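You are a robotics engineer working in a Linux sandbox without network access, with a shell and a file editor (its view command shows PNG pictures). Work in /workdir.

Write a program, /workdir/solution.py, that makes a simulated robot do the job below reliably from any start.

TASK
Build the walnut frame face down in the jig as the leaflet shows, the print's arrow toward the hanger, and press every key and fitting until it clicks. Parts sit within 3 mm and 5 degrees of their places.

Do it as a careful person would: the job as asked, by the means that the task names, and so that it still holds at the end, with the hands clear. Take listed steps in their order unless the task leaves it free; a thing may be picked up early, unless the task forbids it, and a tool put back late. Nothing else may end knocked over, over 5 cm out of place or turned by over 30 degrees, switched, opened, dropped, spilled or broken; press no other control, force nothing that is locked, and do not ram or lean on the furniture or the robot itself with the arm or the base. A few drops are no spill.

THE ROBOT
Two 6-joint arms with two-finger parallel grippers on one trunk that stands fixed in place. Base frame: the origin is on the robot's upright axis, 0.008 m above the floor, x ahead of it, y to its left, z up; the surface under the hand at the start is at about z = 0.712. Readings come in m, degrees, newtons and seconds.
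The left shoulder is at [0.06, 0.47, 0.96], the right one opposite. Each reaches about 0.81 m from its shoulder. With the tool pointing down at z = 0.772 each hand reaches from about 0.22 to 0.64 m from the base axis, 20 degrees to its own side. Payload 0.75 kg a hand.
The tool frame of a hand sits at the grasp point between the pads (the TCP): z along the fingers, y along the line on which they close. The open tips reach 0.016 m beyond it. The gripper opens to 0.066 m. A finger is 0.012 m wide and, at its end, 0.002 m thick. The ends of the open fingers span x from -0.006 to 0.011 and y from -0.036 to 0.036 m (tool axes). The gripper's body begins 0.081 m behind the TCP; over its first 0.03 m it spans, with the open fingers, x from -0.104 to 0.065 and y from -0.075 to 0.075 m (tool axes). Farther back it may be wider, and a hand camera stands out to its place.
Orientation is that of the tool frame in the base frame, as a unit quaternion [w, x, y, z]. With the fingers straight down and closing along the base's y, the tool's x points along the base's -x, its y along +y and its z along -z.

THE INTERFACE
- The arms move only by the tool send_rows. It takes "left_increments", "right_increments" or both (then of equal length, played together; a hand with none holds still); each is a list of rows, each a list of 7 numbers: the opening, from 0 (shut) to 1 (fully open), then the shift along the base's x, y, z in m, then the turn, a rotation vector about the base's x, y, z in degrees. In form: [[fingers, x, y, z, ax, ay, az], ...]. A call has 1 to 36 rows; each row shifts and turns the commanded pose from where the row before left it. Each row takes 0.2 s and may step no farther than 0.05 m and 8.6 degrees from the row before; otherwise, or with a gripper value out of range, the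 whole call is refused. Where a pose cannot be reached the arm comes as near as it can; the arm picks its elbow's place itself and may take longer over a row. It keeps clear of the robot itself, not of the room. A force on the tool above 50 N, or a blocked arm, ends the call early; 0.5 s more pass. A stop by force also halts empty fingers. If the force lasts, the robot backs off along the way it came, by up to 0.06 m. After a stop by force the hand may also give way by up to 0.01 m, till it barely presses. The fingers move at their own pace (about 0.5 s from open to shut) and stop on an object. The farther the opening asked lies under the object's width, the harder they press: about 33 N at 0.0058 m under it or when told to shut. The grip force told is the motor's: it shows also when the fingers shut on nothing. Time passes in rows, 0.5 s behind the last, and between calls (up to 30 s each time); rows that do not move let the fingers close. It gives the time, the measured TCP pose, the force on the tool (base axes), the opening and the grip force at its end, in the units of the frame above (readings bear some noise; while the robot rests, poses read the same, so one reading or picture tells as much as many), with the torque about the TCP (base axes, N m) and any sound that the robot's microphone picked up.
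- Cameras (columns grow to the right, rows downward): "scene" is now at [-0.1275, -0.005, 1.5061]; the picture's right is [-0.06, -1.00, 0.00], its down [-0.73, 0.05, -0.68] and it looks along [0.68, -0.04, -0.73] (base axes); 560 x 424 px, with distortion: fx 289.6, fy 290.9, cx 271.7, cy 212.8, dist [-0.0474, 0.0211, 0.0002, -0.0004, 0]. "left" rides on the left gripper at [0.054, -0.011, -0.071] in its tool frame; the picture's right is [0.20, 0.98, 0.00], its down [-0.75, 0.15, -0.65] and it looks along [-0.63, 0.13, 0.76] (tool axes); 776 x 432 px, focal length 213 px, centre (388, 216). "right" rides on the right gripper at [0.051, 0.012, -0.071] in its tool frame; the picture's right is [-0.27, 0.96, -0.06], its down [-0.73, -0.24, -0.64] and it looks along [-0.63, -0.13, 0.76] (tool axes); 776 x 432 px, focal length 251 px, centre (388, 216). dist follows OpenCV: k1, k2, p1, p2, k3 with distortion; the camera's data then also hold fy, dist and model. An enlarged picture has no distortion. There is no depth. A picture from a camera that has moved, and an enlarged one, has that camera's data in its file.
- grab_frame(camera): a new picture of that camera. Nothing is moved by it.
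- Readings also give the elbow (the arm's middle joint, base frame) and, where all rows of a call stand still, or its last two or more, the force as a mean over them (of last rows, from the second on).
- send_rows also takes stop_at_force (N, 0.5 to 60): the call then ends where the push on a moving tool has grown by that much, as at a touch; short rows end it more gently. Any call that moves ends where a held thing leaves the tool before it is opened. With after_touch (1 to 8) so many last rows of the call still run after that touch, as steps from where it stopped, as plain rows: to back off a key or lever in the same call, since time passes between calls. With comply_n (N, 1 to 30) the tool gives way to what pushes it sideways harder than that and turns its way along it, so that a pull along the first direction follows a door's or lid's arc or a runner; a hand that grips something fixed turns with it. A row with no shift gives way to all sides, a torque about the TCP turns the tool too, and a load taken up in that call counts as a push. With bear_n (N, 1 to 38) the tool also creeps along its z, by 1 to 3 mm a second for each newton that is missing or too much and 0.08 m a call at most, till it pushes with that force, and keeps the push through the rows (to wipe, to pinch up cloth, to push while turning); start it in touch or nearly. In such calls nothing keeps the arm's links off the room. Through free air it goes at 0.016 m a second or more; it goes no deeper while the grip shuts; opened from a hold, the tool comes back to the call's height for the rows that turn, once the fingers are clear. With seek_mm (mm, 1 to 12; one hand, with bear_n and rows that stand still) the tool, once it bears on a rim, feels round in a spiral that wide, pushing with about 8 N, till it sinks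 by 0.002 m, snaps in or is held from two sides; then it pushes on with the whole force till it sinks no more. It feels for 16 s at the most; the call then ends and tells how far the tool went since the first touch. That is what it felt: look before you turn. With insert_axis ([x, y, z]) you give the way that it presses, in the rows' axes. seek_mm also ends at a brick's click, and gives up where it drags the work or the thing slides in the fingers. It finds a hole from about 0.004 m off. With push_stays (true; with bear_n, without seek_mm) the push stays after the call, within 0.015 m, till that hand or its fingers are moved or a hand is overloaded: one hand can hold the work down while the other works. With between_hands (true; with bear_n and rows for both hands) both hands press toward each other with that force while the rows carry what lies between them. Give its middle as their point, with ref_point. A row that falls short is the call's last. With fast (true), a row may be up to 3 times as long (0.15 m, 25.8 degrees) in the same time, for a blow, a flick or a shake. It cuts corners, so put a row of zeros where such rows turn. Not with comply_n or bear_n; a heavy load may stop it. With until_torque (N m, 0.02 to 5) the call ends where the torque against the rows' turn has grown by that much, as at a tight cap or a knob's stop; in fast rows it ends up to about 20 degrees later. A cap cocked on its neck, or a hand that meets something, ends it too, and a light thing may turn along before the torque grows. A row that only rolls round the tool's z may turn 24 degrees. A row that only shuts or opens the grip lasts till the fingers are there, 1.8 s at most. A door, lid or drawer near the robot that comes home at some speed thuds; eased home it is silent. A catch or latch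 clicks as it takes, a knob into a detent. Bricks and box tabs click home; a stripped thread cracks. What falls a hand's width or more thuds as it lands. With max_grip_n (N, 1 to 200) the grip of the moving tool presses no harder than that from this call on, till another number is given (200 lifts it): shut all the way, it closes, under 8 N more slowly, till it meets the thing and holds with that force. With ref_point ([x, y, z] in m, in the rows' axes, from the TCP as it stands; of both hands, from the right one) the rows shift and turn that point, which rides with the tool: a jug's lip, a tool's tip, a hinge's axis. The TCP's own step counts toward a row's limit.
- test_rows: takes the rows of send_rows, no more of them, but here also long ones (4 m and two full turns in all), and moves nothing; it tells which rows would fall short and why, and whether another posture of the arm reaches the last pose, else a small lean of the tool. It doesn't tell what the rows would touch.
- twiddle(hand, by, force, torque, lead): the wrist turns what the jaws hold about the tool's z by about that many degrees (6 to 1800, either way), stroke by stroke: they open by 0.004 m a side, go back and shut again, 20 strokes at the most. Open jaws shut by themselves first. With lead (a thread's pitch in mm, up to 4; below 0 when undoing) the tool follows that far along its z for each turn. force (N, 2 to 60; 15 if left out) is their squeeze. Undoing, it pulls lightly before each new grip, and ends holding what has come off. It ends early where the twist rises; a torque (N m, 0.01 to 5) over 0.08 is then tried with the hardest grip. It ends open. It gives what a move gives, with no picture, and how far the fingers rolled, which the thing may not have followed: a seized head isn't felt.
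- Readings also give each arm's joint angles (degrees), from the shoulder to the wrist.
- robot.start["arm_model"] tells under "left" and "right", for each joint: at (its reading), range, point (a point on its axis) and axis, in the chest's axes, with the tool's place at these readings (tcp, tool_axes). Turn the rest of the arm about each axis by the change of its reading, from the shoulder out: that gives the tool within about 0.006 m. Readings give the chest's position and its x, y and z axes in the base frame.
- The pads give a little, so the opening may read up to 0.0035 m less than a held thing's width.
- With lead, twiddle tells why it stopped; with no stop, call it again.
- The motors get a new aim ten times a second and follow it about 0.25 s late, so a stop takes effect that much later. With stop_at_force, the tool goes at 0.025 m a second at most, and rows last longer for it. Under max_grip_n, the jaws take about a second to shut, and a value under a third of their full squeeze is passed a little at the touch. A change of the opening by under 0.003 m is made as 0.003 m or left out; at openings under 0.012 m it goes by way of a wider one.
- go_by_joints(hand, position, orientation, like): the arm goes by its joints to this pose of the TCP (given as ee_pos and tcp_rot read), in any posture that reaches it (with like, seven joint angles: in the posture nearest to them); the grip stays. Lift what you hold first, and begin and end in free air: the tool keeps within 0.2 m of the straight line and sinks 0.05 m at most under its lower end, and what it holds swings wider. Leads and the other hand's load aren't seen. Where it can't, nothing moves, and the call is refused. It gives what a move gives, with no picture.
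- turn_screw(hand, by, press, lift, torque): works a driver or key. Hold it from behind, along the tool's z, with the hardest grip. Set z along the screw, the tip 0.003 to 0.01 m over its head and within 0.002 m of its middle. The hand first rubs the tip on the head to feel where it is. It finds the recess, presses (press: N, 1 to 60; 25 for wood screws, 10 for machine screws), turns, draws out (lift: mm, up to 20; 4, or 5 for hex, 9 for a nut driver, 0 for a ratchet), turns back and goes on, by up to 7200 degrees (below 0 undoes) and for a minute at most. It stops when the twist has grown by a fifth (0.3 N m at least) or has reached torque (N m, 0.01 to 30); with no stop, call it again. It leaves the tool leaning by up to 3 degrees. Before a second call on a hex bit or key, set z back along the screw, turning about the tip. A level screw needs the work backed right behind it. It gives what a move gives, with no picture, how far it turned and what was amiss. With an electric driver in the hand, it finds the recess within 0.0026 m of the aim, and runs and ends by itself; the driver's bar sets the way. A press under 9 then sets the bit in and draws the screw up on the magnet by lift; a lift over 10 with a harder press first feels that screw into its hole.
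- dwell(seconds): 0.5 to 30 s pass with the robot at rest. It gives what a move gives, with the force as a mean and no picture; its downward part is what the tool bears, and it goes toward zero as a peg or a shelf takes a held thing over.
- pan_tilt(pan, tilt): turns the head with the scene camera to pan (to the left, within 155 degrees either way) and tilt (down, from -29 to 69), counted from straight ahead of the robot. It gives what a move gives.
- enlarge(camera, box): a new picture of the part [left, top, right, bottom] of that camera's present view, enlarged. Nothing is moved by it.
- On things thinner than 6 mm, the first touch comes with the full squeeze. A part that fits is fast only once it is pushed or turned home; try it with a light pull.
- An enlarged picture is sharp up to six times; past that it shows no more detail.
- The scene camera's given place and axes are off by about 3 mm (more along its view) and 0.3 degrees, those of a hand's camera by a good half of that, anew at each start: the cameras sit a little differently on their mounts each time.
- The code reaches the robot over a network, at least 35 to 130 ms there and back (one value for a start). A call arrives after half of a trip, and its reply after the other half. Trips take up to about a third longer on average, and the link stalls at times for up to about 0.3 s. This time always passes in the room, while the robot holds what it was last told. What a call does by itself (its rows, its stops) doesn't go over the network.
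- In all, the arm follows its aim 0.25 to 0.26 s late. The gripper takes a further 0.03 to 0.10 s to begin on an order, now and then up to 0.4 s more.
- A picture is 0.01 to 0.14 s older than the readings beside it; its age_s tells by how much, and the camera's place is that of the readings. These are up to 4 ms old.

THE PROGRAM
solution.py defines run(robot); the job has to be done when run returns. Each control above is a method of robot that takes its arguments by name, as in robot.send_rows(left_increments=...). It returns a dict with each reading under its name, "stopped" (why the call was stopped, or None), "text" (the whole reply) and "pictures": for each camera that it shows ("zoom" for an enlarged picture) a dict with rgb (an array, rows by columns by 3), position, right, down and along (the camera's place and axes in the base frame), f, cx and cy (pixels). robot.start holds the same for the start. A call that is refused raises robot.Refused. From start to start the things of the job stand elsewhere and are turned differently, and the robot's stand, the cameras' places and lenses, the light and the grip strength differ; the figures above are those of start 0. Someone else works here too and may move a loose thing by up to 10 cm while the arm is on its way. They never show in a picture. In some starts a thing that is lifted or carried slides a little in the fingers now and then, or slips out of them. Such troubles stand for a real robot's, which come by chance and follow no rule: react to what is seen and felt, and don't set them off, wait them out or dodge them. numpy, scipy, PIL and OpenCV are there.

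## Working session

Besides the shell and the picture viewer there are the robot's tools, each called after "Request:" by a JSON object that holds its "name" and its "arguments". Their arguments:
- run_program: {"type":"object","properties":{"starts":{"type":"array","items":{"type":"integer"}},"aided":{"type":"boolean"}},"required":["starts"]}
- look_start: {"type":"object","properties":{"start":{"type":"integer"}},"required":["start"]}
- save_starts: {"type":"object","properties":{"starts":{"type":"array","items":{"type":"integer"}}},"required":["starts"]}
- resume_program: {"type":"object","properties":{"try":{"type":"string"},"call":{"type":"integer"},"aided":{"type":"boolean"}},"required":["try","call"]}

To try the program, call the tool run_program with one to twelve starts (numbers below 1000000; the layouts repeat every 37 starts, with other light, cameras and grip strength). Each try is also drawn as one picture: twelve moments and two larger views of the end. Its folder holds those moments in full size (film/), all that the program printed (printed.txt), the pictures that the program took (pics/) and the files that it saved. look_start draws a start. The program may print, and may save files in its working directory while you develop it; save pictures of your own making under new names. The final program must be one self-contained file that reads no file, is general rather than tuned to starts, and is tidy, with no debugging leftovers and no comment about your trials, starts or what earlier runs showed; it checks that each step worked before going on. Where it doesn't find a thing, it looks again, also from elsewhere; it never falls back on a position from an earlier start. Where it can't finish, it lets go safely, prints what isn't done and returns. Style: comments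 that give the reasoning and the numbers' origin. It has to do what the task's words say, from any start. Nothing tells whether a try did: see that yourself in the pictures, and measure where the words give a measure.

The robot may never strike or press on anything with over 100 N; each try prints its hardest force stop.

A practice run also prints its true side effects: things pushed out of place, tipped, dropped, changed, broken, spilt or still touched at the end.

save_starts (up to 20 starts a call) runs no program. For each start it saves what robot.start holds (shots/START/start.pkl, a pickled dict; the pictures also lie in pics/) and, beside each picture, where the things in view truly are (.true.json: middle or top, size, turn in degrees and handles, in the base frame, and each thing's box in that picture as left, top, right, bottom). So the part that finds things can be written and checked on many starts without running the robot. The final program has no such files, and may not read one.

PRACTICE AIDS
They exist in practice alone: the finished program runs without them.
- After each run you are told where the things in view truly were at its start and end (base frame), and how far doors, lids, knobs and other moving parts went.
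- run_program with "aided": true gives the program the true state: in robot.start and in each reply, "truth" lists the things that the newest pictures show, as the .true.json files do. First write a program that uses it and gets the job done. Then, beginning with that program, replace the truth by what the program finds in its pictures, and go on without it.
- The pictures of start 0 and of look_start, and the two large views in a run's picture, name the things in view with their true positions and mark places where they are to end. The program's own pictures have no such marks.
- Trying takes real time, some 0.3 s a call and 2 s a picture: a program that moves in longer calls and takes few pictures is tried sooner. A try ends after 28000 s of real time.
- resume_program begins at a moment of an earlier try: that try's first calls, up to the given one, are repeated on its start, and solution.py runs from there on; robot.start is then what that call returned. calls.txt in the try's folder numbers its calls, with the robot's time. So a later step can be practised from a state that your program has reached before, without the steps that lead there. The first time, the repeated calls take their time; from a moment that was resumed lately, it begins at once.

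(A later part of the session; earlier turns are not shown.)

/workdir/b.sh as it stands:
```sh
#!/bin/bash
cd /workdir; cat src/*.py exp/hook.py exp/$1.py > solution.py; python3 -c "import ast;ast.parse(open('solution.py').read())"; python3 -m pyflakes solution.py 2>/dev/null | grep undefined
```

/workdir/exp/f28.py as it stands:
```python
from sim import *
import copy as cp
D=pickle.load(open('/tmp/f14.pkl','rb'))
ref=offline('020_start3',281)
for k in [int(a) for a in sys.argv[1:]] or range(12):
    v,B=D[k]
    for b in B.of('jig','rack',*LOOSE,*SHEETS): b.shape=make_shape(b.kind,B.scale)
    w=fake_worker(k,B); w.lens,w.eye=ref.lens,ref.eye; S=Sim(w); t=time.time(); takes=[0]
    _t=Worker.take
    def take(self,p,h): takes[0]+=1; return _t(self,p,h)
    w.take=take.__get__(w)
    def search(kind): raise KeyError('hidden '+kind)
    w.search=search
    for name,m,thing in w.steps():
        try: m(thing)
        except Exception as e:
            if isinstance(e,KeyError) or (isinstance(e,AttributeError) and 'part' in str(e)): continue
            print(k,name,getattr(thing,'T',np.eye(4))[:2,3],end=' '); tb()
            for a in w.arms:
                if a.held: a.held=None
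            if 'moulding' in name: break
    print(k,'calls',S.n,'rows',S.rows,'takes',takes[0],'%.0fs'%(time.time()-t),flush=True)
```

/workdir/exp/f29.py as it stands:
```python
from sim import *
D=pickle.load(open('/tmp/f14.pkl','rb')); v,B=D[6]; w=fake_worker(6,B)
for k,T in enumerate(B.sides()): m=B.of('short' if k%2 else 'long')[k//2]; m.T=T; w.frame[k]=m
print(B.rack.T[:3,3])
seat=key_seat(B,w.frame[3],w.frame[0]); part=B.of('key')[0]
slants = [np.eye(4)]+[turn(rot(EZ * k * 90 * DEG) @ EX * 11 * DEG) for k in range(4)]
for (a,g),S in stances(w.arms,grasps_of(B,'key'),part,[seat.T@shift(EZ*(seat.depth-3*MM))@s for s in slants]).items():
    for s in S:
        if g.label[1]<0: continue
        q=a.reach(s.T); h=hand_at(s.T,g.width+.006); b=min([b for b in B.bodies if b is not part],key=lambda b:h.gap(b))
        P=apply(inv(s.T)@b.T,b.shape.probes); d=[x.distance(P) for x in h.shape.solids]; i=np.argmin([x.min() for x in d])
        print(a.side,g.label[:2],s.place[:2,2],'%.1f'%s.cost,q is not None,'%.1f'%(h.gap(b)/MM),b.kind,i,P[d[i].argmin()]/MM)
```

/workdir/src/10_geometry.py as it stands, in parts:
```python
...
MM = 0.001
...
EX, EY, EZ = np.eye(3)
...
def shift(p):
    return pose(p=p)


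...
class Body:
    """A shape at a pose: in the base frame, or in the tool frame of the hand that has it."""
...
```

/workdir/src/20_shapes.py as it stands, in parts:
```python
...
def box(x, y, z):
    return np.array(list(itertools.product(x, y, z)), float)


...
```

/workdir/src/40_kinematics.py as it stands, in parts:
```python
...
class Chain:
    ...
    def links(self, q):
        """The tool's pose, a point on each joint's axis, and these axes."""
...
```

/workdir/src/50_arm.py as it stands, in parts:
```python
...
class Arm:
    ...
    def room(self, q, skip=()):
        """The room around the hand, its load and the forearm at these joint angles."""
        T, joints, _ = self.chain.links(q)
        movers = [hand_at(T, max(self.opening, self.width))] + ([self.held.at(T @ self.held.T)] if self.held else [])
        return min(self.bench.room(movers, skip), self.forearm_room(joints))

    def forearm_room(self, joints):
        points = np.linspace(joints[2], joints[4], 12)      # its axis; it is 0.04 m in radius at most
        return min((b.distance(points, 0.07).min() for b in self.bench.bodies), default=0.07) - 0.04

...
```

View /workdir/v/m.png

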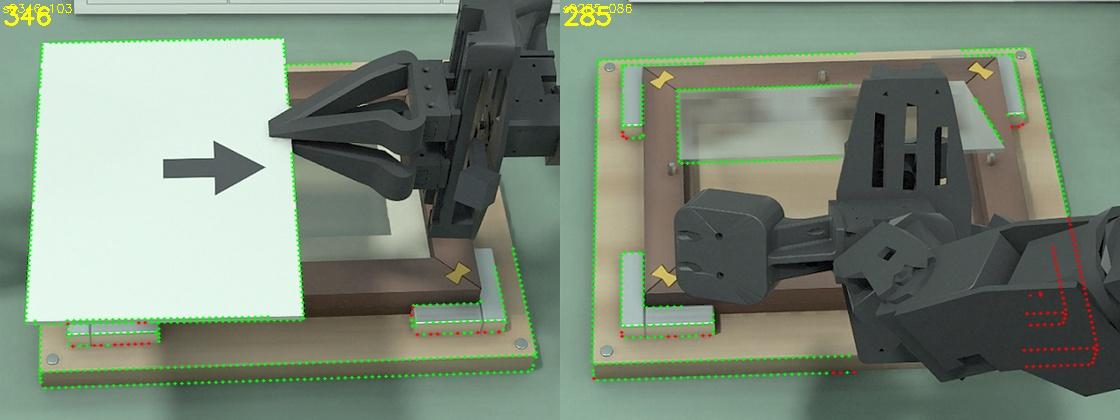

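```bash
cd /workdir && ./rep <<'EOF'
@@@ 20
def hand_shape(opening):
...
              box((-31, 31), (-36, 36), (-215, -110))]
===
def hand_shape(opening, oversize):
    """The whole hand in the tool frame: the fingers; and rail, camera, bracket and wrist, so many mm oversize."""
    blocks = [np.r_[box((-21, 21), (-35, 35), (-111, -81)), box((-14, 14), (-75, 75), (-105, -81))],
              np.r_[box((47, 65), (-21, 21), (-87, -66)), box((20,), (-15, 15), (-107, -85))],
              np.r_[box((-104,), (-22, 22), (-120, -92)), box((-25,), (-22, 22), (-145, -109))],
              box((-26, 26), (-31, 31), (-210, -115))]
    blocks = [(b[:, None] + box(*[(-oversize, oversize)] * 3)).reshape(-1, 3) for b in blocks]
@@@ 50
def hand_at(T, opening):
    return Body("hand", hand_shape(round(opening, 3)), T)
===
def hand_at(T, opening, oversize=5):
    return Body("hand", hand_shape(round(opening, 3), oversize), T)
@@@ 75
        for play in (7 * MM, 3 * MM) if arm.forearm_room(arm.chain.links(q)[1]) > 5 * MM else ():
            hands = (hand_at(shift(h * EZ) @ self.T, self.grasp.width + 2 * play) for h in (0, 0.02))
===
        for play, oversize in ((7 * MM, 5), (3 * MM, 5), (3 * MM, 0.5)) if arm.forearm_room(arm.chain.links(q)[1]) > 5 * MM else ():
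            self.cramp = (play < 5 * MM) + 3 * (oversize < 5)
            hands = (hand_at(shift(h * EZ) @ self.T, self.grasp.width + 2 * play, oversize) for h in (0, 0.02))
@@@ 75
            if all(arm.bench.room([hand], skip=[self.part]) > 1.5 * MM for hand in hands):
===
            if all(arm.bench.room([hand], skip=[self.part]) > min(1.5, 1.5 * oversize) * MM for hand in hands):
@@@ 75
(a.cost + b.cost + (a.play < 5 * MM), a, b)
===
(a.cost + b.cost + a.cramp + max(0, b.cramp - 1), a, b)
EOF
python3 exp/f29.py | awk '$8>-6 || $7>-6' | head -20;  python3 exp/f28.py 6; ./b.sh e16
```

```text
right (0, 19) [-0.12 -0.15] 15.6 True -6.6 print 4 [  13.74  -71.68 -100.05]
right (0, 27) [-0.12 -0.15] 14.3 True -11.2 print 4 [  8.43 -68.84 -90.89]
right (0, 27) [-0.15  0.12] 16.2 True 2.0 short 0 [10.88 11.01 16.8 ]
right (0, 34) [0. 0.] 5.1 True -9.0 print 4 [ 11.76 -69.22 -98.85]
right (0, 34) [-0.12 -0.15] 14.0 True -11.3 print 4 [ -2.29 -68.71 -88.49]
right (0, 34) [-0.15  0.12] 15.1 True 1.5 short 0 [10.93 11.01 15.94]
right (0, 34) [ 0.15 -0.12] 17.5 False -14.3 print 4 [  8.97 -52.6  -99.61]
right (0, 40) [0. 0.] 4.6 True -11.3 print 4 [  8.28 -68.71 -89.62]
right (0, 40) [-0.12 -0.15] 14.3 True -21.2 pane 7 [   9.76  -10.61 -143.19]
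right (0, 40) [-0.15  0.12] 14.9 True 1.1 short 0 [10.88 11.01 15.2 ]
right (0, 40) [ 0.15 -0.12] 16.6 True -18.8 print 4 [  1.1  -53.57 -94.84]
right (0, 46) [0. 0.] 4.7 True -11.4 print 4 [ -0.41 -68.59 -87.38]
right (0, 46) [-0.12 -0.15] 15.0 True -27.6 pane 7 [   0.84   -8.41 -140.53]
right (0, 46) [-0.15  0.12] 15.3 True -4.0 mount 4 [  16.59  -58.67 -109.15]
right (0, 46) [ 0.15 -0.12] 16.3 True -17.3 print 4 [ -6.36 -51.79 -93.3 ]
right (0, 46) [0.12 0.15] 17.7 True -9.7 print 4 [  11.08  -69.22 -100.1 ]
6 calls 633 rows 3741 takes 20 22s
```

```bash
cd /workdir && ls && wc -l src/*.py && cat b.sh o.sh dry.sh && cat exp/hook.py exp/e16.py exp/e15.py
```

```text
b.sh
dry.sh
exp
mont.py
o.sh
pics
rep
runs
shots
solution.py
src
start0
v
   161 src/10_geometry.py
   153 src/20_shapes.py
   277 src/30_vision.py
    62 src/40_kinematics.py
   316 src/50_arm.py
   212 src/60_bench.py
   106 src/70_calibration.py
   129 src/75_grasps.py
   568 src/80_job.py
  1984 total
#!/bin/bash
cd /workdir; cat src/*.py exp/hook.py exp/$1.py > solution.py; python3 -c "import ast;ast.parse(open('solution.py').read())"; python3 -m pyflakes solution.py 2>/dev/null | grep undefined
#!/bin/bash
sed -E 's/ +/ /g; s/\[ /[/g; s/ \]/]/g; s/([0-9])\. /\1 /g; s/([0-9])\.\]/\1]/g; s/File "solution.py", //g' /workdir/runs/$1/out.txt
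#!/bin/bash
cd /workdir; (python3 exp/f28.py 0 1 2 3 4 5 > /tmp/a.txt 2>&1 &  python3 exp/f28.py 6 7 8 9 10 11 > /tmp/b.txt 2>&1; wait); cat /tmp/a.txt /tmp/b.txt | cut -c1-260 | uniq -c -w 12


# ---- dev only ----
import pickle,time,os,sys,io,traceback
np.set_printoptions(precision=2,suppress=True,linewidth=220)
LOG=[]; T0=time.time(); OUT=open('out.txt','w')
def tw(t): return np.r_[t[:3]/MM,t[3:]/DEG]
def note(*a): print('[%d %ds]'%(len(LOG)+BASE[0],time.time()-T0),*a,file=OUT,flush=True)
BASE=[0]
_call=Link.call
def call(self,name,**kw):
    t=time.time(); r=_call(self,name,**kw)
    LOG.append(dict(n=len(LOG)+1+BASE[0],name=name,kw=kw,real=time.time()-t,r={k:v for k,v in r.items() if k!='pictures'},last={k:v for k,v in self.readings.items() if k not in('pictures','truth')}))
    return r
Link.call=call
_follow=Arm.follow
FOL=[]
def follow(self,path,*a,**k):
    q0=self.joints; r=_follow(self,path,*a,**k); q=self.joints
    FOL.append(dict(n=len(LOG)+BASE[0],side=self.side,q0=q0,goal=path[-1],prev=path[-2] if len(path)>1 else q0,q=q,err=tw(difference(self.chain.tool(q),self.chain.tool(path[-1])))))
    return r
Arm.follow=follow
class P(pickle.Pickler):
    def persistent_id(self,o):
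        if isinstance(o,Link): return 'link'
        if isinstance(o,type) and globals().get(o.__name__) is o and o.__module__==Link.__module__: return 'class:'+o.__name__
def save_state(w,name=None):
    n=len(LOG)+BASE[0]; P(open(name or 'state%d.pkl'%n,'wb')).dump(w); note('state saved',n)
def load_state(robot,d,n):
    link=Link(robot); BASE[0]=n
    class U(pickle.Unpickler):
        def persistent_load(self,i): return link if i=='link' else globals()[i[6:]]
    w=U(open('/workdir/runs/%s/state%d.pkl'%(d,n),'rb')).load()
    for b in w.bench.of('jig','rack',*LOOSE,*SHEETS)+[a.held for a in w.arms if a.held]: b.shape=make_shape(b.kind,w.bench.scale)
    return w
def save_log(robot):
    pickle.dump(LOG,open('log.pkl','wb')); pickle.dump(FOL,open('fol.pkl','wb')); pickle.dump({k:v for k,v in robot.start.items() if k!='pictures'},open('start.pkl','wb'))
SNAP=[0]
def snap(view,bodies,used,text=''):
    im=(255*(view.rgb[...,::-1]/255.)**0.65).astype(np.uint8).copy()
    for b in used:
        e=Edges(view,b,bodies,5)
        if not len(e): continue
        e.measure(3)
        for p,s in zip(e.uv,e.support()): cv2.circle(im,tuple(np.round(p*16).astype(int)),16,(0,255,0) if s>0.3 else (0,0,255),-1,cv2.LINE_AA,4)
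    SNAP[0]+=1; cv2.putText(im,'%d %s'%(len(LOG)+BASE[0],text),(3,24),0,0.8,(0,255,255),2); cv2.imwrite('s%04d_%03d.jpg'%(len(LOG)+BASE[0],SNAP[0]),im)
def run(robot):
    try: go(robot)
    except Exception: note(*[l.strip()[:140] for l in traceback.format_exc().splitlines() if l.startswith("  File") or not l.startswith(" ")][-5:]); print(traceback.format_exc().splitlines()[-1])
    finally: save_log(robot)
_hold=Worker.hold_up
def hold_up(self,arm,view,things,*a,**k):
    V=view if isinstance(view,list) else [view]; th=things; things=[b[0] if isinstance(b,tuple) else b for b in th]; T={b:b.T.copy() for b in things}; t0=V[0].T.copy(); f=_hold(self,arm,view,th,*a,**k)
    note(' look',arm.side[0],tw(difference(V[0].T,t0)).round(1),'jig %.2f/%d'%f[self.bench.jig],*['| %s%s %.2f/%d %s'%(b.kind,'*'*(b.hand is not None),*f[b],tw(difference(b.T,T[b])).round(1)[slice(None) if b.hand else [0,1,5]]) for b in things if f[b][1]])
    for v in V: snap(v,self.bench.bodies+arm.riders(),list(f)+arm.riders()[:1])
    return f
Worker.hold_up=hold_up
_lower=Arm.lower_to
def lower_to(self,*a,**k):
    n=len(LOG); m=_lower(self,*a,**k); note(' lower',len(LOG)-n,tw(m).round(1),self.reading('force')); return m
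Arm.lower_to=lower_to
_take=Worker.take
def take(self,part,how):
    note('take',part.kind,how.arm.side,how.grasp.label,(part.middle*1e3).round()); r=_take(self,part,how); note(' width %.1f of %.1f'%(how.arm.width/MM,how.grasp.width/MM) if r else 'NOT THERE',how.arm.reading('finger_force')); return r
Worker.take=take
def truth(robot,w,names):
    out=[]
    for t in w.link.call('grab_frame',camera='scene').get('truth',[]):
        if any(n in t['name'] for n in names): out.append(t); note('  true',t['name'],t['centre'],t['yaw'],t['tilt'])
    return out
def extra(r): return [l for l in r['text'].splitlines() if not l.startswith(('left','right','chest','head','time_s'))]
_c2=Link.call
def call(self,name,**kw):
    r=_c2(self,name,**kw)
    if r.get('stopped') or r.get('heard'): note('  >>',r.get('stopped'),r.get('heard'))
    return r
Link.call=call
def whole(w,first=0):
    for i,(name,m,thing) in enumerate(w.steps()):
        note('STEP',i,name); w.attempt(m,thing); save_state(w); save_log(w.link.robot)
    for a in w.arms: a.park()
    note('ALL DONE clicks',w.link.clicks); w.link.picture('scene',np.r_[View(w.lens).project(w.bench.jig.middle)-(60,45),View(w.lens).project(w.bench.jig.middle)+(60,45)])
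def go(robot):
    w=Worker(robot); w.prepare(); note('scale',w.bench.scale)
    for kind,n in LOOSE.items():
        for _ in range(n-len(w.bench.of(kind))):
            note('missing',kind); w.search(kind)
    for a in w.arms: a.park()
    save_state(w)
def go(robot):
    w=Worker(robot); w.prepare(); save_state(w); note('parts',[b.kind for b in w.bench.of(*LOOSE)],w.bench.scale); whole(w)
```

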